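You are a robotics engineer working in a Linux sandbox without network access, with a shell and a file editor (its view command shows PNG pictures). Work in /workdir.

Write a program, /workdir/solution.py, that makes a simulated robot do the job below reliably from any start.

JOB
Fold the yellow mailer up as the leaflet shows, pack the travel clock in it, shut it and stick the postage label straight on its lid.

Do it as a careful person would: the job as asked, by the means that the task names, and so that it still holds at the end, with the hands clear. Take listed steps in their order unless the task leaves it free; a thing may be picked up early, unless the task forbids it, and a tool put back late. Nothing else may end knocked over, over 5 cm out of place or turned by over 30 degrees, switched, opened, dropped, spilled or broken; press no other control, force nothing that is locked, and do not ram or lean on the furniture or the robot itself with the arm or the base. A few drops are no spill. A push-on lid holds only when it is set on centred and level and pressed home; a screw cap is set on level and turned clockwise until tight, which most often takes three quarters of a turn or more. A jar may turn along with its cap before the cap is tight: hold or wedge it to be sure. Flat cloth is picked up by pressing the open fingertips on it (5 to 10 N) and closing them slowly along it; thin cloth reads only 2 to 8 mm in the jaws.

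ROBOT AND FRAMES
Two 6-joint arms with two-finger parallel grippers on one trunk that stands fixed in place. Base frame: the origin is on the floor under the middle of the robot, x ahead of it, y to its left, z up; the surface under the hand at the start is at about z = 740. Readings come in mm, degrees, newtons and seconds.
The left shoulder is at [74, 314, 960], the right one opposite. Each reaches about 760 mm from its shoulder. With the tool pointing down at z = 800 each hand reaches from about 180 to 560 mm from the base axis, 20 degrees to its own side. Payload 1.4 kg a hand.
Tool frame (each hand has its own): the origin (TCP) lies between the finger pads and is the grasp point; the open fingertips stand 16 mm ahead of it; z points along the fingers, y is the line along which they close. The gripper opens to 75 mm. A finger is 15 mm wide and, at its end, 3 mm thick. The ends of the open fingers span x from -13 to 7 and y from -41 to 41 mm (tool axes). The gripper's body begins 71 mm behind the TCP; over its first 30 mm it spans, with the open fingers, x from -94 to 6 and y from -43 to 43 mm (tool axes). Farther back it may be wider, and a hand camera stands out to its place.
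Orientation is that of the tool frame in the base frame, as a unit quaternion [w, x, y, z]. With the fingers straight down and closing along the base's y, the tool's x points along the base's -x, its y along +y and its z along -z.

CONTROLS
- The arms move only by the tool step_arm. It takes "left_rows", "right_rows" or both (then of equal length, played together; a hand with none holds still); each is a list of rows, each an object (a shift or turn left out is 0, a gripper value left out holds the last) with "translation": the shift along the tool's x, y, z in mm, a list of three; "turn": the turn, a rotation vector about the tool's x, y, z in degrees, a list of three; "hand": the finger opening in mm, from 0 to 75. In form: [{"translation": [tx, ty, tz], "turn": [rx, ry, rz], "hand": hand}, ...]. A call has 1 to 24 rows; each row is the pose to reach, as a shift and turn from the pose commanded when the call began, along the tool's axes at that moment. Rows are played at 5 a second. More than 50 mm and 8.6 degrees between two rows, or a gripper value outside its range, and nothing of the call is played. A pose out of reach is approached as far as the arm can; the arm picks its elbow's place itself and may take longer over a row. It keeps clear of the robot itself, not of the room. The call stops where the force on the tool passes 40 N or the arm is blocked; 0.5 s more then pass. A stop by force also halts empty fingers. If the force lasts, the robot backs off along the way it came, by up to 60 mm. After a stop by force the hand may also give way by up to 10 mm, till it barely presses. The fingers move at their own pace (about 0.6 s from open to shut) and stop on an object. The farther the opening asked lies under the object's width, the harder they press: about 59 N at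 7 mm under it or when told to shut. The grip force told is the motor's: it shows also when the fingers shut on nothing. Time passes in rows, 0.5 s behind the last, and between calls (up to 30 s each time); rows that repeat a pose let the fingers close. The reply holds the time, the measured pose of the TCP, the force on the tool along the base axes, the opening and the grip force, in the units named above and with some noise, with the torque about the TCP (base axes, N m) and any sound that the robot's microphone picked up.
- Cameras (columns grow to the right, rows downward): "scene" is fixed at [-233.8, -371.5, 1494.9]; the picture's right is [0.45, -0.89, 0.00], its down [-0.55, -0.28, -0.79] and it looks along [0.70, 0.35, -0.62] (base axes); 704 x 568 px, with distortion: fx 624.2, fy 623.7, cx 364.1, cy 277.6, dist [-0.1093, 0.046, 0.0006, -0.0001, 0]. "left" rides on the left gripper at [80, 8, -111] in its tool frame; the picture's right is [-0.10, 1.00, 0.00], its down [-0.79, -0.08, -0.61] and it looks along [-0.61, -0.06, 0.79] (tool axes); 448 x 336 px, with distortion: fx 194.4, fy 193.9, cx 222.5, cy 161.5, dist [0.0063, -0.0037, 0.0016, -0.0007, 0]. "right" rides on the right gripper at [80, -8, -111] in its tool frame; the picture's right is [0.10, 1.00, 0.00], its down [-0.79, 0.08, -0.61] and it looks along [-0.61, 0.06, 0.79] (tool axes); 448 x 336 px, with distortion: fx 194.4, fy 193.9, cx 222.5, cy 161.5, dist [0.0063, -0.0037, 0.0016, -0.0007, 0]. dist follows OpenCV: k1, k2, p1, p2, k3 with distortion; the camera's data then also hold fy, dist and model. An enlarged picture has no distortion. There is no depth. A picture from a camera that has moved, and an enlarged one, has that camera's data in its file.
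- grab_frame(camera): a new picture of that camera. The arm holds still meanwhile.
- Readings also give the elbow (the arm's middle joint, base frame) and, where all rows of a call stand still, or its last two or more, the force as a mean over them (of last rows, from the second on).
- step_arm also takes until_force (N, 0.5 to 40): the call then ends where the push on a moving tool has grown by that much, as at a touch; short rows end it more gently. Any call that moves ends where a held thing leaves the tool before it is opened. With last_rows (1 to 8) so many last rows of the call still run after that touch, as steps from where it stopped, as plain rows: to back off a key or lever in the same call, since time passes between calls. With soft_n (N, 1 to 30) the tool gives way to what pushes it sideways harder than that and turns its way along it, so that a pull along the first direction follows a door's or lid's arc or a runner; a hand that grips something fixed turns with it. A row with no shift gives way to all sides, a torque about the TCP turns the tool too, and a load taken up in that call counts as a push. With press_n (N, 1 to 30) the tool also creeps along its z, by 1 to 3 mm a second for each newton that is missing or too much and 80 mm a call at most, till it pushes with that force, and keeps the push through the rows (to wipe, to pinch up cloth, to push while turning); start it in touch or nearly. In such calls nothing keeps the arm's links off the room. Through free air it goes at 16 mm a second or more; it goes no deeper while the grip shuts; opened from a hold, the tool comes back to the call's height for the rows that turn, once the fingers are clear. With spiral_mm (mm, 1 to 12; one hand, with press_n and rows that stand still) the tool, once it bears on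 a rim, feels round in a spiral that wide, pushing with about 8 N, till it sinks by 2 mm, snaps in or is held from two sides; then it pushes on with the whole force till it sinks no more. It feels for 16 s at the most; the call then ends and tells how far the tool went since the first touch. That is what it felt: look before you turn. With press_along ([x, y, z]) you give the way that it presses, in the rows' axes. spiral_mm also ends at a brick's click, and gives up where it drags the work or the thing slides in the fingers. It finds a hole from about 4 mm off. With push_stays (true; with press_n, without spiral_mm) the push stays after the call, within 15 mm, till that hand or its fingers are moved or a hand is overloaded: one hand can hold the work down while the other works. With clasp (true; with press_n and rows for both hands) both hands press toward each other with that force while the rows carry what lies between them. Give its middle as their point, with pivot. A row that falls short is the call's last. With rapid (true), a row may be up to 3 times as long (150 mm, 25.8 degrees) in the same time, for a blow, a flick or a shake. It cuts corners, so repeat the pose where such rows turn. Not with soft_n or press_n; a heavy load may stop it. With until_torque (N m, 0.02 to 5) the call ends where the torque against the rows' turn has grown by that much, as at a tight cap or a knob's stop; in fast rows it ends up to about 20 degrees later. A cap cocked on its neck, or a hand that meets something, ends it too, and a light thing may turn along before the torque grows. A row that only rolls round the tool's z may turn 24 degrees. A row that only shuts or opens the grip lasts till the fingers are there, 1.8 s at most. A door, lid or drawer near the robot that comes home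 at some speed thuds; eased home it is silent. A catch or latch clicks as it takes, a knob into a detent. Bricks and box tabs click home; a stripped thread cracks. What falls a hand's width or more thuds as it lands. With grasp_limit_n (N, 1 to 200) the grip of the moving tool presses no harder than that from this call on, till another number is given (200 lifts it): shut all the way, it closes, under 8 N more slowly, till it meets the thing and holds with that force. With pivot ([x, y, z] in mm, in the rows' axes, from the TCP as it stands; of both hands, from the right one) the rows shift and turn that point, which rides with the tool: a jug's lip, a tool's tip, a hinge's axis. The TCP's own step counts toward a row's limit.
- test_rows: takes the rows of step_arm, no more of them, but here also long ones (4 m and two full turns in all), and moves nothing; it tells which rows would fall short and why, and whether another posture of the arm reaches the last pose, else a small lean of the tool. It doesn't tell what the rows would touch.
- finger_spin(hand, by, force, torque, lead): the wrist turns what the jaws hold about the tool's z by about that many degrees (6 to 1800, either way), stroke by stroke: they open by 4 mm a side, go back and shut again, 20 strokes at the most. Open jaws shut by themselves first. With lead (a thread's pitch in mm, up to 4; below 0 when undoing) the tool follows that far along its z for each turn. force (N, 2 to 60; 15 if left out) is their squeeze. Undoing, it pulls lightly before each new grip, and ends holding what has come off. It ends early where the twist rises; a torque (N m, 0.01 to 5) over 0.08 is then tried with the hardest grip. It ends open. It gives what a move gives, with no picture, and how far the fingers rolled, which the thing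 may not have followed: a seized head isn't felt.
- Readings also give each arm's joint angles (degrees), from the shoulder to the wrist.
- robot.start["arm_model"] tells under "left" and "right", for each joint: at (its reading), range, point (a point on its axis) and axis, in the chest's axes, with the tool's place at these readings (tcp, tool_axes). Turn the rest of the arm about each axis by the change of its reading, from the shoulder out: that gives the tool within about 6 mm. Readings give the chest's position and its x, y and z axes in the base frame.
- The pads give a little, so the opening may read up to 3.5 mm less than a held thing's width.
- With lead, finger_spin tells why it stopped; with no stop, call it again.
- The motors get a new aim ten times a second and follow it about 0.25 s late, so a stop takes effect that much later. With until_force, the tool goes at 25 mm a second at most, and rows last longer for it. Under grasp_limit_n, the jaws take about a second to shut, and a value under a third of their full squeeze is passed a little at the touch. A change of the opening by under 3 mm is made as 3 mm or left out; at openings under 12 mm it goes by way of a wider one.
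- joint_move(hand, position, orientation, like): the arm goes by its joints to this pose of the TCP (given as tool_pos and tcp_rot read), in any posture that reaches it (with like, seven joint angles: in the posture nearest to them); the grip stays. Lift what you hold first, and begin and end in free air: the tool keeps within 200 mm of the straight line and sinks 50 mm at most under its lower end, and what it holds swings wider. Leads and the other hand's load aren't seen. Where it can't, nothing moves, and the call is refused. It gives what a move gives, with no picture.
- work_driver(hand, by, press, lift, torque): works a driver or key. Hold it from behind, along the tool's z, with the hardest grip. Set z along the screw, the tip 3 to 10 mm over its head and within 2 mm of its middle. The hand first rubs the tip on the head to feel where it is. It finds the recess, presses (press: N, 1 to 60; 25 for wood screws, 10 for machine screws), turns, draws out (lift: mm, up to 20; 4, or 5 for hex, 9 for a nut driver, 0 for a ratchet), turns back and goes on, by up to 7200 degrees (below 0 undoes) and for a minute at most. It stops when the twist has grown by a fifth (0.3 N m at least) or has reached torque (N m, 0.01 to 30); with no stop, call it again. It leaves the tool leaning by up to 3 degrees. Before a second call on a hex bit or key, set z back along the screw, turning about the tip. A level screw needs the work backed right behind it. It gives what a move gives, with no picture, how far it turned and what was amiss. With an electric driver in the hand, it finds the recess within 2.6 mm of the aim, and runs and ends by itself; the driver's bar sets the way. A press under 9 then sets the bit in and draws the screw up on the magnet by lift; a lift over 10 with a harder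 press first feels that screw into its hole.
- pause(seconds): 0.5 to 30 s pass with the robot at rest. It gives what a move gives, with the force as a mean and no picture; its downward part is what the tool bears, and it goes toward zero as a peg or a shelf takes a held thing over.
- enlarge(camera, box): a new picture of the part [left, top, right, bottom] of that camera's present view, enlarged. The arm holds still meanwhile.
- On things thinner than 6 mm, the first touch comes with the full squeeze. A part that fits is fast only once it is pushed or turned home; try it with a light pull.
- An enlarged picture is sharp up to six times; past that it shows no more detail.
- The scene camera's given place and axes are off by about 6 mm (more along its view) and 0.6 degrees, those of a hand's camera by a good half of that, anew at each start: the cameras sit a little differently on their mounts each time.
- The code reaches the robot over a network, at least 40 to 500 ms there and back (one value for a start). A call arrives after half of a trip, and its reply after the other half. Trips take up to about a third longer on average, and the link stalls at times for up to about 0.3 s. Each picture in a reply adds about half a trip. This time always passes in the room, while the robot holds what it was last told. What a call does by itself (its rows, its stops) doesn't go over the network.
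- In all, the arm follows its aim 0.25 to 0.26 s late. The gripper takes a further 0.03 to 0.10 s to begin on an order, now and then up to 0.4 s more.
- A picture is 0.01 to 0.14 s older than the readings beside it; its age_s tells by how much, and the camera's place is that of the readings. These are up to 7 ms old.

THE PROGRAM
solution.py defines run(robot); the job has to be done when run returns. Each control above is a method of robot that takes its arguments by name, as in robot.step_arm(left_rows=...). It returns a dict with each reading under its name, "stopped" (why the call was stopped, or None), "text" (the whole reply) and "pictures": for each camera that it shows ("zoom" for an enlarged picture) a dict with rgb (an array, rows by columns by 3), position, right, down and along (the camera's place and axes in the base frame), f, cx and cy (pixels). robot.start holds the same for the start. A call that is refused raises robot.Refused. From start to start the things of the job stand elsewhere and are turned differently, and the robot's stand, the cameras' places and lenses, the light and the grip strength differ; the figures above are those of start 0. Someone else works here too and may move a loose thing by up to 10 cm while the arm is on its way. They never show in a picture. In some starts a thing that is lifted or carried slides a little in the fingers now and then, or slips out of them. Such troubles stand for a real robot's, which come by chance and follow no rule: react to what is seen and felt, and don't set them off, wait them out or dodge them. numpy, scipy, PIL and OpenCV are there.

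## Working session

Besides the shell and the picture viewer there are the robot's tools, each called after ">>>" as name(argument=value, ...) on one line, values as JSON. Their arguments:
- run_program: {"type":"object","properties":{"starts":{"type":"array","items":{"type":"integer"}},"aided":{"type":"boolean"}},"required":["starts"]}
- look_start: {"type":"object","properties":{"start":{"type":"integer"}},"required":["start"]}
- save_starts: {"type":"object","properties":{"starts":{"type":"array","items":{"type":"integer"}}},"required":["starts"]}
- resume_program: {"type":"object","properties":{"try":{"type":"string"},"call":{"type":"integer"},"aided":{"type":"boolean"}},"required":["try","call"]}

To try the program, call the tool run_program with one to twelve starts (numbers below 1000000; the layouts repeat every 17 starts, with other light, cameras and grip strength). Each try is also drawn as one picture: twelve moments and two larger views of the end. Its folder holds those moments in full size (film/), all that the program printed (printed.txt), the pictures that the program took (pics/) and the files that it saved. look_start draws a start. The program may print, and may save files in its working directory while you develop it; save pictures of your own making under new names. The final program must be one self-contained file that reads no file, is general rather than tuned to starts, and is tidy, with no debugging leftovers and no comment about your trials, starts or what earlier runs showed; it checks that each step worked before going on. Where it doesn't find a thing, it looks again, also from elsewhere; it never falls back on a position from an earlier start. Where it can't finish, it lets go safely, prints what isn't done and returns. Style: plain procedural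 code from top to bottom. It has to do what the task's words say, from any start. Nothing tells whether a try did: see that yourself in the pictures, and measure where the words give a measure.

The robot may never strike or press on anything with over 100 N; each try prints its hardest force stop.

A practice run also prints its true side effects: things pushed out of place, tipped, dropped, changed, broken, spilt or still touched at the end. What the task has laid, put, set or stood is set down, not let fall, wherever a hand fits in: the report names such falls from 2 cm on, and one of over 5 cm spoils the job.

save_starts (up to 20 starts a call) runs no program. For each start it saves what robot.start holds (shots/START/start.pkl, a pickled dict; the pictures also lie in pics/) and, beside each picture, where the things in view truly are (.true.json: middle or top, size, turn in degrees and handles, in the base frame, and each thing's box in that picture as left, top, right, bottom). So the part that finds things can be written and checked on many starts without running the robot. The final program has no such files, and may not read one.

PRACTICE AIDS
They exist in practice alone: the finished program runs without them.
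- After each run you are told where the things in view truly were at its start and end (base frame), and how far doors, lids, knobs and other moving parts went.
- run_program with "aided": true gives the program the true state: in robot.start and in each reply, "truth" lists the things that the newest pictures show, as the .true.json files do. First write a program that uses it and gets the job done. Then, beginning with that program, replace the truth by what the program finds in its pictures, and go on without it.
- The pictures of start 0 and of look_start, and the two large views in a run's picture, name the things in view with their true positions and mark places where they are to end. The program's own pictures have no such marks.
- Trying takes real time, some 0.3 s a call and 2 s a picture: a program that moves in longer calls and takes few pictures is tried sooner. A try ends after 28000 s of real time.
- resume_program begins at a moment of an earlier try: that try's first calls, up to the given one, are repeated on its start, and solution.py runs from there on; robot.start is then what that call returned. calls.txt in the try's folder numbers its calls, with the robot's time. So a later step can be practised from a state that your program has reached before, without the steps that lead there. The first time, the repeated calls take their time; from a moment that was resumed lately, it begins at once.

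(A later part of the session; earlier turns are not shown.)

```bash
cd /workdir && cat src/h_shut.py src/i_things.py
```

```text
# ---------------------------------------------------------------- shutting

def on_lid(T, lid=None):
    """A tool pose that was laid out for an upright lid, carried to the lid as it stands or to another angle of it."""
    upright = on_panel('lid', 0, 0, angles={'back': 90, 'lid': 0})
    return on_panel('lid', 0, 0, angles=None if lid is None else {'lid': lid}) @ inv(upright) @ T


def on_wing(a, r, out=0):
    """A point of the upright lid's wing, bent by a, that far from its crease and from its middle plane."""
    return 76.6 + r * cosd(a) + out * sind(a), 51.5 - r * sind(a) + out * cosd(a), 110


def on_tuck(a, r, out=0):
    return 0, 51.5 - r * sind(a) + out * cosd(a), 149 + r * cosd(a) + out * sind(a)


def fold_wing(side):
    """While the other hand holds the upright lid, turn a wing forward in the grip, then fold it far under between the fingers."""
    def handle(a, r=17):
        return on_lid(at(side, on_wing(a, r), 90 - a, 50, 0, pad(side, 0, -2)))

    def fork(*stops):
        move(**{side: [(on_lid(at(side, (x, 51.5 - depth, 110), 90, 55, 0, pad(side, -gap, -2))), own(side, -force * X), gap)
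                       for x, depth, gap, force in stops],
                other: [(hold, own(side, (force, 0, -3))) for *_, force in stops]}, rows=3)
    name, other = side + ' wing', OTHER[side]
    now, hold = S['angles'][name], on_lid(at(other, (52, 51.5, 165), 90, 58))
    move(**{side: [raised(handle(now, 70), 15), handle(now)], other: [hold @ pose(-50 * Z), hold]}, hands=(36, 36))
    move(**{side: handle(now), other: hold}, hands=(0, 0), rows=2)
    go(side, [handle(a) for a in np.linspace(now, 100, 7)[1:]], hold=10)
    go(side, [handle(78), handle(54)])
    grip(side, 26)
    go(side, handle(54, 58))
    fork((126, 18, 34, 0), (97, 19, 34, .4), (88, 25, 36, 1.6), (77, 28, 36, 3), (64, 27, 34, 3.3), (53, 24, 25, 3))
    wait(SET_TIME)
    fork((58, 53, 60, 0), (125, 53, 60, 0))
    go(other, [(hold, None, 0), (hold, None, 30), hold @ pose(-50 * Z)], rows=3)
    S['angles'][name] = 83


def back_out(side, gap=30, way=50):
    T = S['aim'][side]
    go(side, [T, (T, None, gap), T @ pose(-way * Z)], rows=3)


def bend_tuck():
    """While the left hand holds the lid by its wing, turn the tuck flap forward in the grip and push it on with the upper finger."""
    def wing(a):
        return on_lid(at('left', on_wing(a, 25), 90 - a, 58, 0, pad('left', 0, -2)))

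    def stance(a, gap=0, force=0, r=25):
        T = on_lid(at('right', np.add(on_tuck(a, r, gap / 12), 30 * X), 90, 32, -min(a, 72), pad('right', gap)))
        return T, force * np.array([0, np.interp(a, [70, 110], [-.2, .2]), -1]), gap
    now = S['angles']['tuck']
    move(parked('left'), parked('right'))
    move([wing(82) @ pose(-50 * Z), wing(82)], at('right', (80, 20, 230), 90, 40), hands=(36, 40))
    grip('left', 0)
    go('right', [stance(now)[0] @ pose(-50 * Z), stance(now)[0]])
    grip('right', 0)
    go('right', [stance(a) for a in np.linspace(now, 72, 7)[1:]], hold=5)
    go('right', [stance(*p) for p in ((78, 8, 3, 26), (85, 16, 5, 29), (98, 26, 5.5, 30))], rows=3)
    for force in (5, 6, 7, 8, 9):
        go('right', stance(112, 30, force, 27), rows=3)
        if apply(tool('right'), TIP)[2] < apply(S['aim']['right'], TIP)[2] + 6:
            break
    wait(6)
    go('right', [stance(*p) for p in ((95, 30, 3, 29), (72, 34, 0, 29), (45, 40, 0, 31))], rows=3)
    go('right', [shifted(S['aim']['right'], 70, 0, 10), parked('right')])
    go('left', wing(92), rows=3)
    back_out('left')
    S['angles']['tuck'] = 62


def forked(lid, tuck, r, gap, inward=0, closing=0):
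    """The open fingers over the lid's edge, the near one on the tuck flap, pushing toward the lid's crease and round it."""
    T = at('right', np.add(on_tuck(tuck, r, 2), 14 * X), 90, 34, lid + np.interp(lid, [5, 75], [8, -48]), pad('right', -gap))
    return on_lid(T, lid), rot(X, lid) @ [0, -closing, -inward], gap


def fork_tuck():
    """Slip the open fingers over the lid's edge, which folds the tuck flap under."""
    lid, tuck = S['angles']['lid'], min(S['angles']['tuck'], 78)
    first = forked(lid, tuck - 14, 32, 48)
    go('right', [shifted(first[0], 70, 0, 35), raised(first[0], 25), first], 48)
    for stop in ((tuck + 3, 32, 46, 3, .5), (86, 31, 44, 5), (103, 30, 38, 5.5), (121, 29, 27, 5.5)):
        go('right', forked(lid, *stop), rows=3)


def back_box():
    """Set the left fingers on the table behind the mailer, so that it cannot slide away."""
    def stance(x, y, z):
        return at('left', (x, y, z), 90, 36, 19)
    go('left', [stance(120, 85, 90), stance(30, 80, 30), stance(-20, 72, 10), stance(-20, 57, 7)], 0)
    go('left', [stance(-20, 57, -1), (stance(-20, 57, 0), -14 * Z)], rows=3)


def lower_lid():
    """Carry the lid down in the fork until its flap is behind the front wall, then push it home with the far finger."""
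    def carry(*angles):
        go('right', [forked(a, 120, 29, 27 + a / 30, 4.5, 2.5) for a in angles], mm=7)

    def pressing(lid, tilt, gap, force):
        return on_lid(at('right', (14, 53, 122), 90, 34, lid + tilt, pad('right', gap)), lid), np.array([0, .3, -force]), gap
    lid = S['angles']['lid']
    move(parked('left'), [parked('right'), at('right', (120, -10, 205), 90, 36)])
    if lid > 20:
        back_box()
    fork_tuck()
    if lid <= 20:
        carry(14, 26)
        back_box()
    for a in (36, 46, 56, 64, 72):
        if a > lid:
            carry(a)
    for stop in ((75, -44, 31, 3), (77, -33, 38, 3), (81, -20, 46, 4), (86, -8, 50, 5), (90, -3, 50, 8)):
        go('right', pressing(*stop), rows=4)
    let_up('right')
    go('right', parked('right'))
    let_up('left', 30, -15)
    go('left', [shifted(S['aim']['left'], -130, 0, 50), parked('left')])
    S['angles'].update({'lid': 90, 'tuck': 90, 'left wing': 88, 'right wing': 88})


def press_lid():
    move(at('left', (200, -20, 135), 60, 25), at('right', (0, -30, 100), 20, 22), hands=(None, 50))
    hold_down('right', 0, -32, 50, 22, 12, 0, z=51)
    wait(5)
    let_up('right', 50)
    S['angles'].update(lid=90, tuck=90)


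# ---------------------------------------------------------------- the clock and the label

CLOCK = np.array([72., 50., 24.])
LABEL = np.array([60., 84.])
FEEDER_TOP = TABLE + 75
LYING = (20, 20, 3, .5, .5, 20)
HANGING = (8, 8, 3, 4, 1.5, 8)


def rectangle(size):
    return np.array([(-1, -1), (1, -1), (1, 1), (-1, 1)]) * np.asarray(size)[:2] / 2


def blue_mask(view):
    rgb = cv2.GaussianBlur(view['rgb'].astype(np.float32), (0, 0), .7) + 8
    rgb /= np.median(rgb[rgb.min(2) >= np.percentile(rgb.min(2), 80)], axis=0)
    return (rgb[..., 2] > 1.3 * rgb[..., 0]) & (rgb[..., 2] > 1.08 * rgb[..., 1]) & (rgb[..., 0] < .6) & (hand_mask(view) == 0)


def spot_clock(view):
    """The clock's pose in a picture, from the outline of its blue case; None if it is not in full view."""
    turns = np.arange(0, 360, 10)
    ways = np.c_[cosd(turns), sind(turns)]
    case = np.array([(*(c + r * w), z) for c in rectangle(CLOCK - 10) for w in ways[::3] for r, z in ((3, 0), (5, 4), (5, 20), (3, 24))])
    best = (1.2, None)
    for contour in sorted(cv2.findContours(np.uint8(blue_mask(view)), cv2.RETR_EXTERNAL, cv2.CHAIN_APPROX_NONE)[0], key=len)[-3:]:
        if len(contour) < 40:
            continue
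        extent = (contour[:, 0] @ ways.T).max(0) + .3
        centre = on_level(view, contour[:, 0], TABLE + CLOCK[2] / 2).mean(0)
        mm = np.linalg.norm(centre - view['pose'][:3, 3]) / view['f']

        def misses(x):
            return np.r_[((project(view, apply(flat(*x), case)) @ ways.T).max(0) - extent) * mm, (x[3] - TABLE) / 2]
        for yaw in (0, 45, 90, 135):
            fit = least_squares(misses, [*centre[:2], yaw, TABLE], max_nfev=20)
            best = min(best, (np.sqrt(np.mean(fit.fun ** 2)) / max(1, mm), flat(*fit.x[:3])), key=lambda b: b[0])
    return best[1]


def fit_label(view, L, spread, reaches=(10, 6, 3, 2)):
    """Fit the edges of the flat label, which is bright in blue against the feeder and the mailer alike.

    spread tells how far it may lie from the pose L along and about each of its axes. Gives None if it is not there."""
    edges = np.array(edge_points(rectangle(LABEL), 3))
    points, out = (np.c_[part, np.zeros(len(edges))] for part in (edges[:, :2], edges[:, 2:]))
    blue, hands = cv2.GaussianBlur(view['rgb'][..., 2].astype(np.float32), (0, 0), .7), hand_mask(view)
    mm = np.linalg.norm(L[:3, 3] - view['pose'][:3, 3]) / view['f']
    x = np.zeros(7)

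    def misses(x):
        back = inv(L @ twist(x))
        c, p = apply(back, view['pose'][:3, 3]), apply(back, found)
        return ((c + (p - c) * (c[2] / (c[2] - p[:, 2]))[:, None] - points) * out).sum(1)[ok] - x[6]
    for reach in reaches:
        steps = np.arange(-4 * reach - 8, 4 * reach + 9) * max(mm, .8) / 2
        line = project(view, apply(L @ twist(x), points[:, None] + steps[:, None] * out[:, None]))
        b = sample(blue, line)
        shift, height = strongest(b[:, 6:-10] - np.maximum(b[:, 10:-6], np.maximum(b[:, 13:-3], b[:, 16:])), steps[8:-8])
        found = apply(L @ twist(x), points + shift[:, None] * out)
        ok = (height > .2 * np.percentile(b, 85)) & (sample(hands, project(view, found)) == 0)
        if ok.sum() < 30:
            return None
        x = least_squares(lambda x: np.r_[np.arctan(misses(x) * 4 / reach) * reach / 4, x / np.r_[spread, .2 * mm]], x).x
    return L @ twist(x) if (np.abs(misses(x)) < max(.9, .6 * mm)).sum() > .4 * len(edges) else None


def spot_label(view):
    """The pose of the label on its dark feeder in a picture, its y axis pointing away from its free end; or None."""
    cell = 3
    x, y = np.meshgrid(np.arange(150, 800, cell), np.arange(-600, 600, cell))
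    q = project(view, np.dstack([x, y, np.full(x.shape, FEEDER_TOP)])).astype(np.float32)
    light = cv2.dilate(view['rgb'].max(2), np.ones((2, 2)))
    vote = np.clip(6 * (light / np.percentile(light, 90) - .55), -1, 1) * (hand_mask(view) == 0) * ~yellow_mask(view)
    votes = cv2.remap(np.float32(vote), q[..., 0], q[..., 1], cv2.INTER_LINEAR)
    best = (.45, None)
    for yaw in range(-174, 0, 6):
        scores = []
        for size, centre, sign in ((LABEL, (0, 0), 1), ((24, 70), (-45, 25), -1), ((24, 70), (45, 25), -1), ((100, 30), (0, 61), -1)):
            shape = np.zeros((71, 71), np.float32)
            cv2.fillPoly(shape, [np.int32((rectangle(size) + centre) @ rot(Z, yaw)[:2, :2].T / cell + 35.5)], 1)
            scores.append(cv2.filter2D(votes, -1, sign * shape / shape.sum(), borderType=cv2.BORDER_CONSTANT))
        _, score, _, (col, row) = cv2.minMaxLoc((np.min(scores, 0) + np.mean(scores, 0)) / 2)
        if score > best[0]:
            best = (score, flat(x[row, col], y[row, col], yaw, FEEDER_TOP))
    return None if best[1] is None else fit_label(view, best[1], LYING)


def seek(side, spot, name):
    """Look for a thing on a hand's own side of the table, from one place after another."""
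    for x, y, heading, lean in ((315, 300, 0, 24), (400, 250, 0, 24), (260, 370, 0, 5), (380, 360, -15, 30), (330, 170, 25, 15)):
        go(side, tip_at([x, 50 - SIGN[side] * y, 915], hand_axes(side, heading, lean)), 75)
        T = spot(look(side))
        if T is not None:
            return T
    raise Failed('the %s was not found' % name)


def clock_grip(C):
    """A tool pose that takes the clock across its width, and how much it leans along its length."""
    first = wrap(-yaw_of(C) - 20, 180) + 20
    for lean, tilt in ((12, 0), (24, 0), (12, -15), (12, 15), (24, -25), (24, 25)):
        for heading in (first, wrap(first + 180)):
            T = tip_at(apply(C, [0, 0, 6]), hand_axes('left', heading, lean, tilt))
            if all(wrist_points('left', raised(T, z), 75) is not None for z in (0, 50)):
                return T, lean
    raise Failed('the clock is out of reach')


def holds_clock():
    return 43 < opening('left') < 56


def take_clock():
    C = seek('left', spot_clock, 'clock')
    for height in (90, 48, 48, 48):
        go('left', raised(clock_grip(C)[0], height), 75, hold=2)
        before, C = C, spot_clock(look('left'))
        if C is None:
            return None
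        if height < 50 and np.linalg.norm(C[:3, 3] - before[:3, 3]) < 6:
            break
    T, lean = clock_grip(C)
    go('left', [raised(T, 26), T], mm=10)
    grip('left', 38, 7, grasp_limit_n=45)
    go('left', raised(T, 12), mm=5)
    if holds_clock():
        return lean
    go('left', T, 75, rows=3, grasp_limit_n=200)
    return None


def set_clock_down(ways):
    """Carry the clock along these ways, as long as it stays in the fingers, and let it go at the end of the last."""
    for way in ways + [(ways[-1], -2 * Z)]:
        if holds_clock():
            go('left', way, mm=15, rows=3)
    go('left', S['aim']['left'], 58, rows=4, grasp_limit_n=200)
    go('left', S['aim']['left'] @ pose(-62 * Z))


def move_clock(place):
    if take_clock() is not None:
        T = tip_at([*place, TABLE + 6], S['aim']['left'][:3, :3])
        set_clock_down([raised(T, 12), T])
    rise('left', 50, 75)


def pack_clock():
    """Carry the clock low over the table, then lower it into the mailer along the open lid."""
    move(parked('left'), parked('right'))
    lean = take_clock()
    if lean is None:
        rise('left', 100, 75)
        return
    T = at('left', (0, -4, CARD + 9), 90, lean, np.clip(83 - S['angles']['back'] - S['angles']['lid'], -14, -8), TIP)
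    over = T @ pose(-60 * np.array([sind(lean), 0, cosd(lean)]))
    set_clock_down([[shifted(over, -190, -20, -48), shifted(over, -150, -15, -48)], shifted(over, -140, -15), [shifted(over, 0, -15), over], T])
    go('left', [shifted(S['aim']['left'], 0, -25, 10), shifted(S['aim']['left'], -90, -25, 30), parked('left')])


def clock_packed(views):
    for view in views:
        floor = np.zeros(view['yellow'].shape, np.uint8)
        fill_convex(floor, view, apply(S['M'], np.c_[rectangle([160, 100]), np.full(4, CARD + CLOCK[2])]))
        if blue_mask(view)[floor > 0].sum() > .015 * floor.sum():
            return True
    return False


def label_grip(L, skew, pitch, y=-24, z=0, point=TIP):
    """Tool pose with the fingers over and under the label's near end."""
    return L @ tip_at([0, y, z], rot(X, -pitch) @ axes([-sind(skew), cosd(skew), 0], y=-Z), point)


def label_goal(slope=0):
    """The label's place on the lid, its near end raised by an angle."""
    return S['M'] @ pose([21, 1.5, 50]) @ about([0, LABEL[1] / 2, 0], X, -slope)


def label_posture(L):
    """How the fingers may stand to the label on the feeder: their skew and their pitch, as flat as may be."""
    for pitch in (30, 36, 42, 48, 54):
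        for skew in (-10, 0, 10, -20):
            if all(wrist_points('right', label_grip(L, skew, pitch, y, z), 40) is not None for y, z in ((-24, 5), (-48, 24), (-15, 50))):
                return skew, pitch
    raise Failed('the label is out of reach')


def take_label():
    """Peel the label off the feeder and hold it over the lid. Gives its pose there, or None if it is not in the fingers."""
    def jaws(gap, lift, below=0, depth=16):
        edge = -14 - 28 * cosd(lift), 28 * sind(lift)
        return label_grip(L, skew, pitch, *edge, TIP + [0, gap / 2 - below, -depth]), None, gap
    lookouts = [watch('left', (-30, y, 55), heading, lean, 140) for y, heading, lean in ((20, 98, 35), (40, 102, 22), (20, 98, 48))]
    go('left', lookouts[0], 75)
    L = seek('right', spot_label, 'label')
    for lean in (20, 32):
        go('right', tip_at(L[:3, 3], hand_axes('right', np.clip(yaw_of(L) + 90, -25, 25), lean), [0, 0, 125]), hold=1)
        near = spot_label(look('right'))
        if near is not None:
            L = near
            break
    skew, pitch = label_posture(L)
    before = jaws(48, 0, 13, -14)[0]
    way = [raised(before @ pose(14 * Z), 72), raised(before @ pose(-2 * Z), 25), before]
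    go('right', way, 48, rows=3, hold=1)
    L = fit_label(look('right'), L, (5, 5, 5, 1, 1, 3))
    note('   label', None if L is None else untwist(inv(near) @ L))
    if L is None:
        go('right', way[::-1])
        return None
    go('right', jaws(48, 0, 13), rows=5, hold=1)
    go('right', [jaws(gap, share * pitch) for gap, share in ((30, .1), (14, .55), (0, .85), (0, .85))], rows=3)
    go('right', [label_grip(L, skew, pitch + 3, -13, z) for z in (53, 80)], mm=6)
    hover = label_grip(label_goal(), skew, 33, -11, 60)
    go('right', [shifted(hover, 110, 0, 45), raised(hover, 15), hover])
    for lookout in lookouts:
        go('left', lookout, hold=2)
        view = look('left')
        for turn in (0, -16, 16):
            L = fit_label(view, tool('right') @ inv(label_grip(np.eye(4), skew + turn, -6, -27)), HANGING, (16, 10, 6, 3, 2))
            if L is not None:
                note('   hanging', untwist(inv(tool('right') @ inv(label_grip(np.eye(4), skew, -6, -27))) @ L))
                return L
    return None


def lay_label(L):
    """Set the label's far edge on the lid, roll it down, and press it on all over."""
    T = label_goal(np.degrees(np.arccos(L[2, 2]))) @ inv(L) @ S['aim']['right']
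    held = apply(inv(L) @ S['aim']['right'], TIP)
    way = [tip_at(apply(label_goal(a), held), T[:3, :3]) for a in (38, 28, 16, 6)]
    go('right', [raised(way[0], 10)] + way, mm=4)
    hold_down('left', -19, 16, 28, 42, 6, 98, z=50)
    go('right', way[-1] @ pose(-5 * Y), 14, rows=3)
    go('right', [shifted(S['aim']['right'], x, y) for x, y in ((3, -22), (60, -24))], mm=4)
    go('right', shifted(S['aim']['right'], 110, 20, 45))
    go('right', parked('right'))
    for x, y in ((0, -13), (-18, -18), (18, -18), (18, 21), (-18, 21)):
        T = at('left', (x - 21, y, 50), 90, 30)
        go('left', [S['aim']['left'], raised(S['aim']['left'], 20), raised(T, 20), raised(T, 3), (T, -8 * Z)], rows=2, hold=2)
    let_up('left', 40)
    go('left', parked('left'))
```

```bash
cd /workdir && cat src/f_fit.py; cat mk dig seg show dry; cat dev/f.py; cat dev/ed.py
```

```text
# ---------------------------------------------------------------- following the mailer's shape

NAMES = list(PANELS)


def panel_map():
    """The number of the panel at each square millimetre of the flat blank."""
    raster = np.full((501, 501), -1, np.int32)
    for k, name in enumerate(NAMES):
        cv2.fillPoly(raster, [np.int32(np.array(PANELS[name][3]) + 250.5)], k)
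    return raster


PANEL_MAP = panel_map()


def panel_at(points):
    cell = np.clip(points[..., :2] + 250.5, 0, 500).astype(int)
    return PANEL_MAP[cell[..., 1], cell[..., 0]]


def panel_edges():
    """Points on all panels' outlines: place, outward normal, panel, and the crease that they lie on or -1."""
    rows = np.array([[*e, k] for k, name in enumerate(NAMES) for e in edge_points(PANELS[name][3], 5)])
    own, beyond = rows[:, 4].astype(int), panel_at(rows[:, :2] + 3.5 * rows[:, 2:4])
    parents = np.array([NAMES.index(PANELS[name][0] or 'floor') for name in NAMES])
    crease = np.where(beyond < 0, -1, np.where(parents[own] == beyond, own, np.where(parents[beyond] == own, beyond, -1)))
    return np.c_[rows[:, :2], np.full(len(rows), CARD / 2)], np.c_[rows[:, 2:4], np.zeros(len(rows))], own, crease


EDGE, EDGE_OUT, EDGE_PANEL, EDGE_CREASE = panel_edges()


def fill_convex(mask, view, points, value=1):
    c = apply(inv(view['pose']), points)
    if (c[:, 2] > 5).any():
        cv2.fillConvexPoly(mask, cv2.convexHull(np.int32(np.round(pixels(view, c)))), value)


def hand_mask(view):
    """Where the two hands are in a picture."""
    mask = np.zeros(view['rgb'].shape[:2], np.uint8)
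    for side, (T, gap, _) in view['tools'].items():
        for k, part in enumerate(hand_parts(gap)):
            if side != view['name'] or k not in (1, 2):
                fill_convex(mask, view, apply(T, part))
    return cv2.dilate(mask, np.ones((7, 7), np.uint8))


def prepare(view):
    rgb = cv2.GaussianBlur(view['rgb'].astype(np.float32), (0, 0), .6)
    light = rgb[..., :2].mean(2) + 10
    view['tint'] = np.clip(((light - 10 - rgb[..., 2]) / light - .22) / .36, 0, 1)
    view['shade'], view['yellow'], view['hands'] = np.log(light), yellow_mask(view), hand_mask(view)
    return view


def placed_edges(angles, faces, chosen=slice(None)):
    """The edge points on the given faces (+1: the inside) and their outward normals, in the mailer's frame."""
    T = np.array(list(panel_poses(angles).values()))[EDGE_PANEL[chosen]]
    points = EDGE[chosen] + np.outer(faces, Z) * CARD / 2
    return np.einsum('nij,nj->ni', T[:, :3, :3], points) + T[:, :3, 3], np.einsum('nij,nj->ni', T[:, :3, :3], EDGE_OUT[chosen])


def shape_mask(view, M, angles):
    """Where the mailer should be in a picture."""
    mask = np.zeros(view['yellow'].shape, np.uint8)
    for name, T in panel_poses(angles).items():
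        for z in (0, CARD / 2, CARD):
            cv2.fillPoly(mask, [np.int32(project(view, apply(M @ T, [(x, y, z) for x, y in PANELS[name][3]])) * 8)], 1, shift=3)
    return mask


def shown_edges(view, M, angles):
    """The edge points that a picture should show: numbers, faces, pixels, outward directions, and which are on the outline."""
    eye, backs = apply(inv(M), view['pose'][:3, 3]), [inv(T) for T in panel_poses(angles).values()]
    eyes = np.array([apply(B, eye) for B in backs]) - Z * CARD / 2
    near = np.sign(eyes[EDGE_PANEL, 2])
    points, out = placed_edges(angles, near)
    bent = np.array([abs(angles.get(name, 0)) > 30 for name in NAMES] + [True])
    ok = bent[EDGE_CREASE] & (np.abs(eyes[EDGE_PANEL, 2]) > .04 * np.linalg.norm(points - eye, axis=1))
    for k, B in enumerate(backs):
        p = apply(B, points) - Z * CARD / 2
        crossing = p + (eyes[k] - p) * (p[:, 2] / (p[:, 2] - eyes[k, 2] + 1e-9))[:, None]
        ok &= ~((p[:, 2] * eyes[k, 2] < 0) & (panel_at(crossing) == k))
    faces = np.where((((eye - points) * out).sum(1) > 0) & (EDGE_CREASE < 0), 0, near)
    points = placed_edges(angles, faces)[0]
    C = inv(view['pose']) @ M
    q = pixels(view, apply(C, points))
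    ok &= (apply(C, points)[:, 2] > 20) & (q > 6).all(1) & (q < np.array(view['tint'].shape[::-1]) - 7).all(1)
    chosen = np.nonzero(ok)[0]
    chosen = chosen[view['hands'][np.int32(q[chosen, 1]), np.int32(q[chosen, 0])] == 0]
    points, out, q = points[chosen], out[chosen], q[chosen]
    face_normals = np.array([B[2, :3] for B in backs])[EDGE_PANEL[chosen]]
    normal = (pixels(view, apply(C, points + np.cross(face_normals, out))) - q)[:, ::-1] * [-1, 1] * near[chosen, None]
    normal /= np.linalg.norm(normal, axis=1)[:, None] + 1e-9
    return chosen, faces[chosen], q, normal, sample(shape_mask(view, M, angles), q + 2 * normal) == 0


def edge_steps(view, q, normal, outline, reach):
    """Along each normal, where the yellow ends (on the outline) or its shade changes (within it), and how clearly."""
    steps = np.arange(-reach - 1, reach + 1.1, .5)
    line = q[:, None] + steps[:, None] * normal[:, None]
    tint, shade = sample(view['tint'], line), sample(view['shade'], line)
    fall = np.where(outline[:, None], tint[:, :-4] - tint[:, 4:], 1.5 * np.abs(shade[:, :-4] - shade[:, 4:]) * tint[:, :-4] * tint[:, 4:])
    return strongest(fall * (1 - .3 * np.abs(steps[2:-2]) / reach), steps[2:-2])


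def match(view, M, angles):
    """How well a shape of the mailer covers the yellow in a picture and lies on its edges."""
    _, _, q, normal, outline = shown_edges(view, M, angles)
    edges = (np.minimum(edge_steps(view, q, normal, outline, 2)[1], .3) - .15)[~outline].sum() / .15 if len(q) else 0
    return 3 * edges - ((shape_mask(view, M, angles) != view['yellow']) & (view['hands'] == 0)).sum()


def scan_crease(views, name, candidates):
    """Set a crease to the angle that fits the pictures best."""
    S['angles'][name] = float(max(candidates, key=lambda a: sum(match(v, S['M'], {**S['angles'], name: a}) for v in views)))


def refine(views, loose, reaches=(10, 6, 4, 3)):
    """Fit the mailer's place and its creases, the loose ones above all, to the pictures. Gives the share of the outline found."""
    M0, angles0 = S['M'], dict(S['angles'])
    names = [name for name in NAMES[1:] if (angles0[name] or name in loose) and name not in S['locked']]
    x = np.zeros(3 + len(names) + 6 * len(views))
    scale = np.r_[20, 20, 10, [8 if name in loose else 3 for name in names], [1, 1, 1, .25, .25, .25] * len(views)]

    def unpack(x):
        cameras = [v['pose'] @ twist(d) for v, d in zip(views, x[3 + len(names):].reshape(-1, 6))]
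        return M0 @ flat(*x[:3], z=0), {**angles0, **{n: angles0[n] + d for n, d in zip(names, x[3:])}}, cameras

    def misses(x):
        M, angles, cameras = unpack(x)
        return np.concatenate([((pixels(v, apply(inv(C) @ M, placed_edges(angles, faces, chosen)[0])) - q) * normal).sum(1)
                               for v, C, (chosen, faces, q, normal, _) in zip(views, cameras, found)])
    for reach in reaches:
        M, angles, cameras = unpack(x)
        found, shown = [], 1
        for view, C in zip(views, cameras):
            chosen, faces, q, normal, outline = shown_edges({**view, 'pose': C}, M, angles)
            shift, height = edge_steps(view, q, normal, outline, reach)
            found.append([a[height > .2] for a in (chosen, faces, q + shift[:, None] * normal, normal, outline)])
            shown += outline.sum()
        outline = np.concatenate([f[4] for f in found])
        r = misses(x)
        jac = np.array([(misses(x + .01 * e) - r) / .01 for e in np.eye(len(x))]).T
        step = np.zeros(len(x))
        for width in np.geomspace(reach, max(.8, reach / 4), 8):
            w = np.where(outline, 1, .25 * (reach < 5)) / (1 + ((r + jac @ step) / width) ** 2) ** 2
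            step = -np.linalg.solve(jac.T * w @ jac + np.diag(6 / scale ** 2), jac.T @ (w * r) + 6 * x / scale ** 2)
        x = x + step
    S['M'], S['angles'], _ = unpack(x)
    return (np.abs(misses(x))[outline] < 1.5).sum() / shown


def relocate(views):
    """Search a wide area for the mailer in its known shape."""
    points = placed_edges(S['angles'], np.zeros(len(EDGE)))[0][::5]
    shifts = np.array([(x, y, 0) for x in range(-150, 151, 6) for y in range(-150, 151, 6)])
    votes = [cv2.GaussianBlur(np.where(v['hands'], .7, v['yellow']).astype(np.float32), (0, 0), 3) for v in views]
    best = (0, S['M'])
    for turn in range(-48, 49, 6):
        M = S['M'] @ flat(0, 0, turn, 0)
        score = sum(sample(vote, project(v, apply(M, points) + shifts[:, None])).mean(1) for v, vote in zip(views, votes))
        best = max(best, (score.max(), pose(shifts[score.argmax()]) @ M), key=lambda b: b[0])
    S['M'] = best[1]


def stray_share(views):
    """The share of the mailer's yellow that lies outside its fitted shape."""
    stray, whole = 0, 1
    for view in views:
        shape = shape_mask(view, S['M'], S['angles'])
        parts = cv2.connectedComponents(np.uint8(view['yellow'] & (view['hands'] == 0)))[1]
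        mailer = (parts > 0) & np.isin(parts, parts[shape > 0])
        stray += (mailer & (cv2.dilate(shape, np.ones((7, 7))) == 0)).sum()
        whole += mailer.sum()
    return stray / whole


def survey(views, ranges, shapes):
    """Bring the mailer's place and its creases up to date, and tell how well they fit the pictures (1 at best).

    ranges tells which creases may have moved and how far; the shapes are tried in turn until one fits."""
    M, results = S['M'], []
    for wide, angles in [(wide, angles) for wide in (False, True) for angles in shapes]:
        S['M'], S['angles'] = M, dict(angles)
        if wide:
            relocate(views)
        refine(views, (), (16, 10, 6))
        for name in NAMES:
            if name in ranges and name not in S['locked']:
                scan_crease(views, name, np.arange(ranges[name][0], ranges[name][1] + 1, 4))
        results.append((refine(views, ranges) - 3 * stray_share(views), S['M'], S['angles']))
        fitted(results[-1][0], stray_share(views), inv(M) @ S['M'])
        if results[-1][0] > .85:
            break
    score, S['M'], S['angles'] = max(results, key=lambda r: r[0])
    return score


def on_panel(name, x, y, z=CARD / 2, angles=None):
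    """The frame of a panel at a point of it, in the base frame."""
    return S['M'] @ panel_poses({**S['angles'], **(angles or {})})[name] @ pose([x, y, z])


#!/bin/bash
cd /workdir; cat src/[a-y]_*.py dev/devtools.py dev/${1:-x}.py > solution.py; python3 -c "import solution"; date
#!/usr/bin/env python3
"""./dig run [emax]: stages, stops, poor fits and large errors of each start of a run"""
import sys,glob,re
emax=int((sys.argv[2:] or [15])[0])
AB=dict(calibrate='cal',slide_blank='drag',slide_box='SLIDE',move_clock='MVCLK',raise_wing='wing',break_creases='brk',set_back_wall='back',set_front_wall='front',fold_ears='ear',raise_side_wall='raise',seat_tab='seat',fold_wing='fw',bend_tuck='tuck',lower_lid='lid',press_lid='press',pack_clock='pack',take_label='take',lay_label='lay',roll_side_wall='roll')
for d in sorted(glob.glob('/workdir/runs/%03d_*'%int(sys.argv[1]))):
    st=[];ev=[];pend=[]
    for l in open(d+'/notes.txt'):
        l=re.sub(r' +',' ',re.sub(r'stops so far: \d+, the hardest at \d+ N','',l)).strip(); l=re.sub(r'^(#\d+) t\d+',r'\1',l)
        if l.startswith('=='):
            w=l.split()
            if w[1] in AB: st.append(AB[w[1]]+(w[2][0].upper()+w[3] if w[2] in('left','right') else w[2]))
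            ev+=['  %s %s'%(AB.get(w[1],w[1]),p) for p in pend]; pend=[]
        elif l.startswith('place'): st.append('[%s]'%' '.join('%.0f'%float(x) for x in l.split()[1:]))
        elif l.startswith('fit'):
            if float(l.split()[1])<.8: pend.append(l[:90])
        elif 'stopped in' in l and 'held thing' not in l or 'out of reach' in l or 'thud' in l:
            pend.append(re.sub(r', approached as far as the arm can: row \d+|\(the readings.*|the force on the tool passed its limit','',l)[:250])
        elif any(max(abs(int(x)) for x in m.split())>=emax for m in re.findall(r'e\(([-\d ]+)\)',l)) and not re.search(r'e\(-?[56]\d .*o(39|40)\.',l): pend.append(l[:150])
    print(d.split('/')[-1],' '.join(st)); print('\n'.join((ev+['  end '+p for p in pend])[:int((sys.argv[3:] or [9])[0])]))
#!/bin/bash
# ./seg run start from to : log lines between call numbers
d=$(ls -d /workdir/runs/$(printf %03d $1)_* | grep -E "start$2(_|$)" | head -1)
awk -v a=$3 -v b=$4 '/^#/{n=substr($1,2)+0} n>=a&&n<=b' $d/notes.txt | sed 's/ t[0-9]* / /; s/  */ /g; s/stops so far.*stopped in/STOP/; s/ stops so far.*//' | cut -c1-${5:-170}
#!/usr/bin/env python3
import sys; sys.path.insert(0,'/workdir/dev')
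from off import *
a=sys.argv[1:]+[None]*5
V=views(a[0],'*'+(a[1] or '').replace('all',''))
if a[2]: 
    lo,hi=map(int,a[2].split('-')); V=[v for v in V if lo<=v['n']<=hi]
cols=int(a[3] or 3); w=int(a[4] or 448)
ims=[]
for v in V:
    im=cv2.resize(v['rgb'],(w,w*3//4),interpolation=cv2.INTER_AREA if v['rgb'].shape[1]>w else cv2.INTER_CUBIC)
    if v['name']!='scene': im=im[::-1,::-1].copy()
    cv2.putText(im,'%d %s'%(v['n'],v['name']),(3,14),0,.5,(255,0,0),1); ims.append(im)
save(montage(ims,cols,w,w*3//4))
#!/usr/bin/env python3
"""./dry [x]: play dev/x.py's motions without a robot and print reach and clearance warnings."""
import sys,os,glob,traceback
os.chdir('/tmp')
for f in sorted(glob.glob('/workdir/src/[a-y]_*.py'))+['/workdir/dev/devtools.py','/workdir/dev/%s.py'%(sys.argv[1:] or ['x'])[0]]: exec(compile(open(f).read(),f,'exec'))
note=print; DRY=1
def play(paths,**o):
    DEV['g0']=dict(S['hand']); n=max(map(len,paths.values())); DEV['rows']=DEV.get('rows',0)+n+4
    for i in range(n):
        g={s:p[min(i,len(p)-1)] for s,p in paths.items()}
        for s in g:
            command(s,g[s][0],g[s][2])
            if g[s][1] is not None: S['hand'][s]=g[s][1]
        planned(g)
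        DEV.setdefault('rec',[]).append(([n for f in traceback.extract_stack() if f.name not in ('play','move','go','<module>','g','grip') for n in (f.name,f.lineno)],{s:(inv(S['M'])@g[s][0],S['hand'][s],S['M'][:3,:3].T@g[s][2]) for s in g}))
    for s in paths: S['aim'][s],_,S['push'][s]=paths[s][-1]
    w=warnings()
    if DEV.get('quiet'): w=' '.join(x for x in w.split() if ':' not in x or float(x.split('=')[1])<DEV['quiet'])
    if w: print(' '.join('%s:%d'%(f.name,f.lineno) for f in traceback.extract_stack() if f.name not in ('play','move','go','<module>','g','grip','run','achieve')),w)
    return True
felt=lambda s:np.zeros(3)
tool=lambda s:S['aim'][s]
opening=lambda s:S['hand'][s]
for n in ('look','prepare','zoom','shot','checkpoint','wait','learn_lag','scan_crease','survey'): globals()[n]=lambda *a,**k:None
let_go=anchor=lambda:None
refine=survey=clock_packed=holds_clock=lambda *a,**k:1
spot_clock=lambda v:DEV.get('clock',flat(450,380,12))
spot_label=lambda v:DEV.get('label',flat(484,-257,-108,815))
fit_label=lambda v,L,*a:L
_seat=seat_tab
def seat_tab(s): _seat(s); S['clicks']+=1
import types
_main=run
run(types.SimpleNamespace(start={},Refused=ValueError))
print('seconds',DEV.get('rows',0)/5)
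run = full
import re
def sub(p, a, b):
    p='/workdir/src/'+p+'.py' if '/' not in p else p
    s=open(p).read(); assert s.count(a)==1,(p,a,s.count(a)); open(p,'w').write(s.replace(a,b))
def func(name, new):
    import glob
    ps=[p for p in glob.glob('/workdir/src/*.py') if '\ndef %s('%name in open(p).read()]; assert len(ps)==1,(name,ps)
    p=ps[0]; s=open(p).read()
    i=s.index('\ndef %s('%name)+1; m=re.search(r'\n\n\n+(?=\S)',s[i:]); j=i+m.start() if m else len(s.rstrip('\n'))
    open(p,'w').write(s[:i]+new.strip('\n')+s[j:] if new else s[:i]+s[j:].lstrip('\n'))
```

```bash
cd /workdir && cat dev/devtools.py; cat dev/t.py; cat dev/x.py
```

```text
import pickle, os, sys, time
np.set_printoptions(suppress=True, precision=2, linewidth=200)
DEV = {'calls': 0, 'truth': {}, 'out': None}
SHORT = {'front wall': 'F', 'back wall': 'B', 'lid': 'L', 'tuck flap': 'T'}
for _s in ('left', 'right'):
    for _n, _k in (('outer wall', 'o'), ('wall top', 't'), ('inner wall', 'i'), ('front ear', 'fe'), ('back ear', 'be'), ('lid wing', 'w')):
        SHORT[_s + ' ' + _n] = _s[0] + _k


STAGES = 'calibrate slide_blank slide_box move_clock raise_wing break_creases set_back_wall set_front_wall fold_ears raise_side_wall roll_side_wall pinch_side_wall seat_tab lock_side_wall inspect fold_wing bend_tuck fork_tuck lower_lid press_lid take_clock pack_clock take_label lay_label'


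def note(*a):
    if DEV['out'] is None:
        DEV['out'] = open('notes.txt', 'a')
    print(*a, file=DEV['out'], flush=True)


class Spy:
    def __init__(self, robot):
        self.robot = robot; self.start = robot.start; self.Refused = robot.Refused
        self.take(robot.start)

    def take(self, r):
        DEV['truth'] = {t['name']: t for t in r.get('truth', [])}
        DEV.setdefault('seen', {}).update(DEV['truth'])
        DEV.setdefault('things', {}).update({n: t for n, t in DEV['truth'].items() if n in ('travel clock', 'label feeder', 'postage label')})

    def __getattr__(self, name):
        def call(**kw):
            r = getattr(self.robot, name)(**kw)
            DEV['calls'] += 1
            self.take(r)
            return r
        return call


def truth_text():
    T = DEV['truth']
    if 'yellow mailer' not in T:
        return ''
    m = T['yellow mailer']
    head = 'M %g %g %g y%g t%g ' % (*m['centre'], m['yaw'], m['tilt'])
    head, DEV['head'] = head if head != DEV.get('head') else '', head
    last, out = DEV.setdefault('last', {}), []
    for n, k in SHORT.items():
        if 'yellow mailer ' + n in T and abs(T['yellow mailer ' + n]['now'] - last.get(k, 0)) > DEV.get('step', 1.5):
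            last[k] = T['yellow mailer ' + n]['now']; out.append('%s=%d' % (k, round(last[k])))
    return head + '| ' + ' '.join(out)


def truth_M():
    m = DEV['truth']['yellow mailer']
    return flat(m['centre'][0], m['centre'][1], m['yaw'])


def heard():
    r = S['reply']
    known = ('time', 'left_', 'right_', 'chest', 'left joints allow', 'right joints allow')
    extra = [l for l in r['text'].split('\n') if not l.startswith(known)]
    if 'M' in S:
        Mi = inv(S['M'])
        o = '#%d t%.0f ' % (DEV['calls'], r['time'])
        for side in SIDES:
            P = DEV.get('point', {}).get(side, TIP)
            p = apply(Mi @ tool(side), P)
            moved = np.linalg.norm(p - DEV.get(side, 0)) > 2 or np.abs(S['cmd'][side] - DEV.get(side + 'c', 0)).max() > .01 or abs(opening(side) - DEV.get(side + 'o', 0)) > .5
            if moved:
                DEV[side] = p; DEV[side + 'c'] = S['cmd'][side]; DEV[side + 'o'] = opening(side)
                o += '%s(%.0f %.0f %.0f) e(%.0f %.0f %.0f) f(%.0f %.0f %.0f) o%.1f ' % (side[0].upper(), *p, *(p - apply(Mi @ S['aim'][side], P)), *felt(side), opening(side))
        note(o.replace('-0 ','0 ').replace('-0)','0)'), truth_text(), warnings(), *extra)
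    if DEV.get('strict') and (r['stopped'] and 'held thing' not in r['stopped'] or 'out of reach' in r['text']):
        raise SystemExit('stopped')


def keep(view):
    d = {k: v for k, v in view.items()}
    d['rgb'] = cv2.imencode('.png', view['rgb'])[1]
    d['truth'] = DEV['truth']; d['M'] = S.get('M'); d['angles'] = dict(S.get('angles', {}))
    os.makedirs('views', exist_ok=True)
    pickle.dump(d, open('views/%04d_%s.pkl' % (DEV['calls'], view['name']), 'wb'))


def shot(centre=(0, 0, 30), size=170, hands=()):
    v = dict(S['scene0']); v['pose'] = camera_pose(v)
    c = apply(S['M'], centre); q = project(v, c); w = size * v['f'] / np.linalg.norm(c - v['pose'][:3, 3])
    look('scene', [max(0, q[0] - w), max(0, q[1] - .8 * w), min(704, q[0] + w), min(568, q[1] + .8 * w)])
    for h in hands:
        look(h)


def checkpoint(name):
    state = {k: v for k, v in S.items() if k != 'robot'}
    state['reply'] = {k: v for k, v in S['reply'].items() if k != 'pictures'}
    pickle.dump((state, DEV['calls'], S['robot'].start), open('cp_%s.pkl' % name, 'wb'))


def staged(f):
    def g(*a, **k):
        r = f(*a, **k)
        checkpoint(DEV['calls'])
        if 'DRY' not in globals():
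            note('==', f.__name__, *[v for v in a if isinstance(v, str)], DEV['calls'], r if isinstance(r, (int, float)) else '')
        return r
    g.__name__ = f.__name__
    return g


def dev_begin(robot, restore=None):
    spy = Spy(robot)
    for n in STAGES.split():
        if n in globals():
            globals()[n] = staged(globals()[n])
    if isinstance(restore, list):
        restore = min(restore, key=lambda r: abs(pickle.load(open('/workdir/runs/%s/cp_%s.pkl' % r, 'rb'))[0]['reply']['time'] - robot.start.get('time', 0)))
    if restore:
        state, DEV['calls'], spy.start = pickle.load(open('/workdir/runs/%s/cp_%s.pkl' % restore, 'rb'))
        S['adrift'] = set(); S.update(state); S['robot'] = spy
    else:
        begin(spy)
        S['scene0'] = robot.start['pictures']['scene']


def zoom(side, p, size=40):
    v = dict(S['robot'].start['pictures'][side])
    v['pose'] = camera_pose(v) if side == 'scene' else tool(side) @ twist(S['cal'][side][12:18]) @ S['mount'][side]
    c = apply(S['M'], p); q = project(v, c); w = max(size * v['f'] / np.linalg.norm(c - v['pose'][:3, 3]), 20)
    H, W = v['rgb'].shape[:2]
    w = min(w, W / 2 - 1)
    q = np.clip(q, [w, .75 * w], [W - w, H - .75 * w])
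    return look(side, [q[0] - w, q[1] - .75 * w, q[0] + w, q[1] + .75 * w])


TRUE = {'front': 'front wall', 'back': 'back wall', 'lid': 'lid', 'tuck': 'tuck flap'}
for _s in ('left', 'right'):
    for _n, _k in (('outer wall', 'outer'), ('wall top', 'top'), ('inner wall', 'inner'), ('front ear',) * 2, ('back ear',) * 2, ('lid wing', 'wing')):
        TRUE[_s + ' ' + _k] = _s + ' ' + _n


def fitted(score, stray, D):
    T = DEV.get('seen', {}); last = DEV.setdefault('fit', {}); out = []
    for n, a in S['angles'].items():
        t = T.get('yellow mailer ' + TRUE[n], {}).get('now')
        if abs(a - last.get(n, 0)) > 4 or t is not None and abs(t - a) > 6 and n not in S['locked']:
            last[n] = a; out.append('%s=%.0f/%s' % (SHORT[TRUE[n]], a, '' if t is None else round(t)))
    note('  fit %.2f s%.3f d(%.0f %.0f %.1f)' % (score, stray, *D[:2, 3], yaw_of(D)), *out)


def felt(side):
    q = joints(side)
    T, p, a = chain(side, q)
    goal = T @ inv(read_pose(side)) @ S['cmd'][side]
    c = q.copy()
    for _ in range(5):
        U, p2, a2 = chain(side, c)
        c += np.linalg.lstsq(np.c_[np.radians(np.cross(a2, U[:3, 3] - p2)), a2].T, np.r_[goal[:3, 3] - U[:3, 3], rotvec(goal[:3, :3] @ U[:3, :3].T)], rcond=1e-3)[0]
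    behind = c - q - S['lag'][side][1] * weight_torque(side, q) - S['lag'][side][2] - S['lag'][side][0] * S['way'][side]
    give = np.degrees(np.cross(a, apply(T, TIP) - p) / 1000 / STIFFNESS[:, None])
    return S['M'][:3, :3].T @ np.linalg.lstsq(give, behind, rcond=None)[0]


def cloud(gap):
    key = ('cloud', round(gap))
    if key not in DEV:
        out = []
        for part in hand_parts(gap):
            c = part.reshape(2, 2, 2, 3)
            n = [2 + int(np.linalg.norm(np.diff(c, axis=k), axis=3).max() / 9) for k in range(3)]
            w = [np.c_[1 - np.linspace(0, 1, k), np.linspace(0, 1, k)] for k in n]
            g = np.einsum('ia,jb,kc,abcd->ijkd', *w, c)
            m = np.ones(n, bool); m[1:-1, 1:-1, 1:-1] = False
            out.append(g[m])
        DEV[key] = np.concatenate(out)
    return DEV[key]


def warn(key, value):
    w = DEV.setdefault('warn', {})
    w[key] = min(w.get(key, 1e9), value)


def warnings():
    return ' '.join('!%s=%.0f' % kv for kv in DEV.pop('warn', {}).items())


def slab_gap(U, p, c):
    f = lambda C: np.hypot(np.maximum(C[:, 0] - 130, 0), np.maximum(C[:, 2] - 850, 0)) - 30
    return min((f(apply(U, c)) + 10 * (c[:, 0] > 60)).min(), f(p[3:5]).min() - 44, p[3, 0] - 147)


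def planned(goals):
    from scipy.spatial import cKDTree
    P = {}
    for side in SIDES:
        T, gap = goals[side][:2] if side in goals else (S['aim'][side], None)
        gap = S['hand'][side] if gap is None else gap
        c = cloud(gap)
        U, p, a = true_chain(side, S['q'][side], S['cal'][side], weight_torque(side, S['q'][side]))
        push = goals[side][2] if side in goals else S['push'][side]
        Uc, pc, ac = chain(side, S['q'][side] + np.degrees(np.cross(a, apply(U, TIP) - p) @ push / 1000 / STIFFNESS))
        ball = np.array([unit(v) for v in np.random.RandomState(0).randn(40, 3)]) * 45
        pm, am = (pc, ac) if side in goals else chain(side, S['q'][side])[1:]
        ax = -SIGN[side] * am[4]; e = unit(np.cross(ax, [.3, .2, 1])); g = np.cross(ax, e)
        motor = [pm[4] + h * ax + k * (cosd(t) * e + sind(t) * g) for h in (-30, 5, 38) for t in range(0, 360, 20) for k in (38, 19)]
        P[side] = np.concatenate([apply(T, c), motor] + [ball + x for x in (p[3], (p[3] + p[4]) / 2, (2 * p[3] + p[2]) / 3)])
        if side in goals:
            short = np.linalg.norm(untwist(inv(U) @ T))
            if short > 2:
                warn(side[0] + 'short', -short)
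            low = P[side][:len(c)][c[:, 2] < -30, 2].min() - TABLE
            if low < 10:
                warn(side[0] + 'table', low)
            x = slab_gap(Uc, pc, cloud(max(gap, DEV.get('g0', S['hand'])[side])))
            if x < 14:
                warn(side[0] + 'slab', x)
            if 'DRY' in globals():
                from scipy.spatial import ConvexHull
                if ('hull', round(gap)) not in DEV:
                    DEV['hull', round(gap)] = [ConvexHull(part).equations for part in hand_parts(gap)]
                for name, U in panel_poses(S['angles']).items():
                    if ('grid', name) not in DEV:
                        r, k = np.nonzero(PANEL_MAP[::3, ::3] == NAMES.index(name))
                        DEV['grid', name] = np.c_[k * 3 - 250, r * 3 - 250, np.full(len(r), 1.5)]
                    g = apply(inv(T) @ S['M'] @ U, DEV['grid', name])
                    depth = min((g @ e[:, :3].T + e[:, 3]).max(1).min() for e in DEV['hull', round(gap)])
                    w = apply(S['M'] @ U, DEV['grid', name]) - p[4]
                    h = -SIGN[side] * w @ a[4]
                    r = np.sqrt(np.maximum((w ** 2).sum(1) - h ** 2, 0))
                    wrist = np.maximum(np.maximum(h - 38, -60 - h), r - 34).min()
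                    if wrist < DEV.get('wrist', 8):
                        warn(side[0] + 'wrist' + (SHORT[TRUE[name]] if name in TRUE else name), wrist)
                    if depth < DEV.get('depth', 1.5):
                        warn(side[0] + ':' + (SHORT[TRUE[name]] if name in TRUE else name), depth)
            for name, t in DEV.get('things', {}).items():
                d = np.linalg.norm(np.maximum(np.abs(apply(inv(flat(*t['centre'][:2], t['yaw'], t['centre'][2])), P[side])) - np.array(t['size']) / 2, 0), axis=1).min()
                if d < 10:
                    warn(side[0] + name.split()[1], d)
    dd, ii = cKDTree(P['left']).query(P['right'], distance_upper_bound=30)
    d = dd.min()
    if d < DEV.get("apart", 14):
        if DEV.get('where'):
            print('   near', apply(inv(S['M']), P['right'][dd.argmin()]), len(P['left']) - ii[dd.argmin()], len(dd) - dd.argmin())
        warn('hands', d)


def okay(side, T, gap=0, floor=8):
    c = hand_parts(gap).reshape(-1, 3)
    return apply(T, c[c[:, 2] < -30])[:, 2].min() > TABLE + floor and wrist_points(side, T, gap) is not None


def span(values, test):
    good = [v for v in values if test(v)]
    return '%d..%d' % (good[0], good[-1]) if good else '-'




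def dry(**a):
    if 'DRY' in globals():
        S['angles'].update({n: a[SHORT[TRUE[n]]] for n in TRUE if SHORT[TRUE[n]] in a})


def full(robot):
    spy = Spy(robot)
    for n in STAGES.split():
        globals()[n] = staged(globals()[n])
    DEV['step'] = 2
    DEV['point'] = {s: pad(s) for s in SIDES}
    S['scene0'] = robot.start['pictures']['scene']
    main(spy)


main = run
def run(robot):
    dev_begin(robot,('027_start8','placed'))
    S.update(angles=dict.fromkeys(NAMES[1:], 0),clicks=0,edge=270,locked=set(),M=flat(330,50,-90),place=flat(365,50,-90)); DEV['quiet']=-2.5
    raise_walls(); close_sides(); pack(); shut(); stick_label()
    pickle.dump(DEV['rec'],open('/tmp/rec.pkl','wb'))
def run(robot):
    dev_begin(robot,[('079_start7','433'),('079_start9','446'),('079_start0','381'),('079_start1','241')])
    DEV['point'] = {s: pad(s) for s in SIDES}; DEV['step']=1.5
    try:
        if 'right outer' not in S['locked']:
            close_sides(); pack()
        if S['angles']['lid']<80:
            shut()
        stick_label()
    except Failed as e:
        print(e)
    let_go()
```

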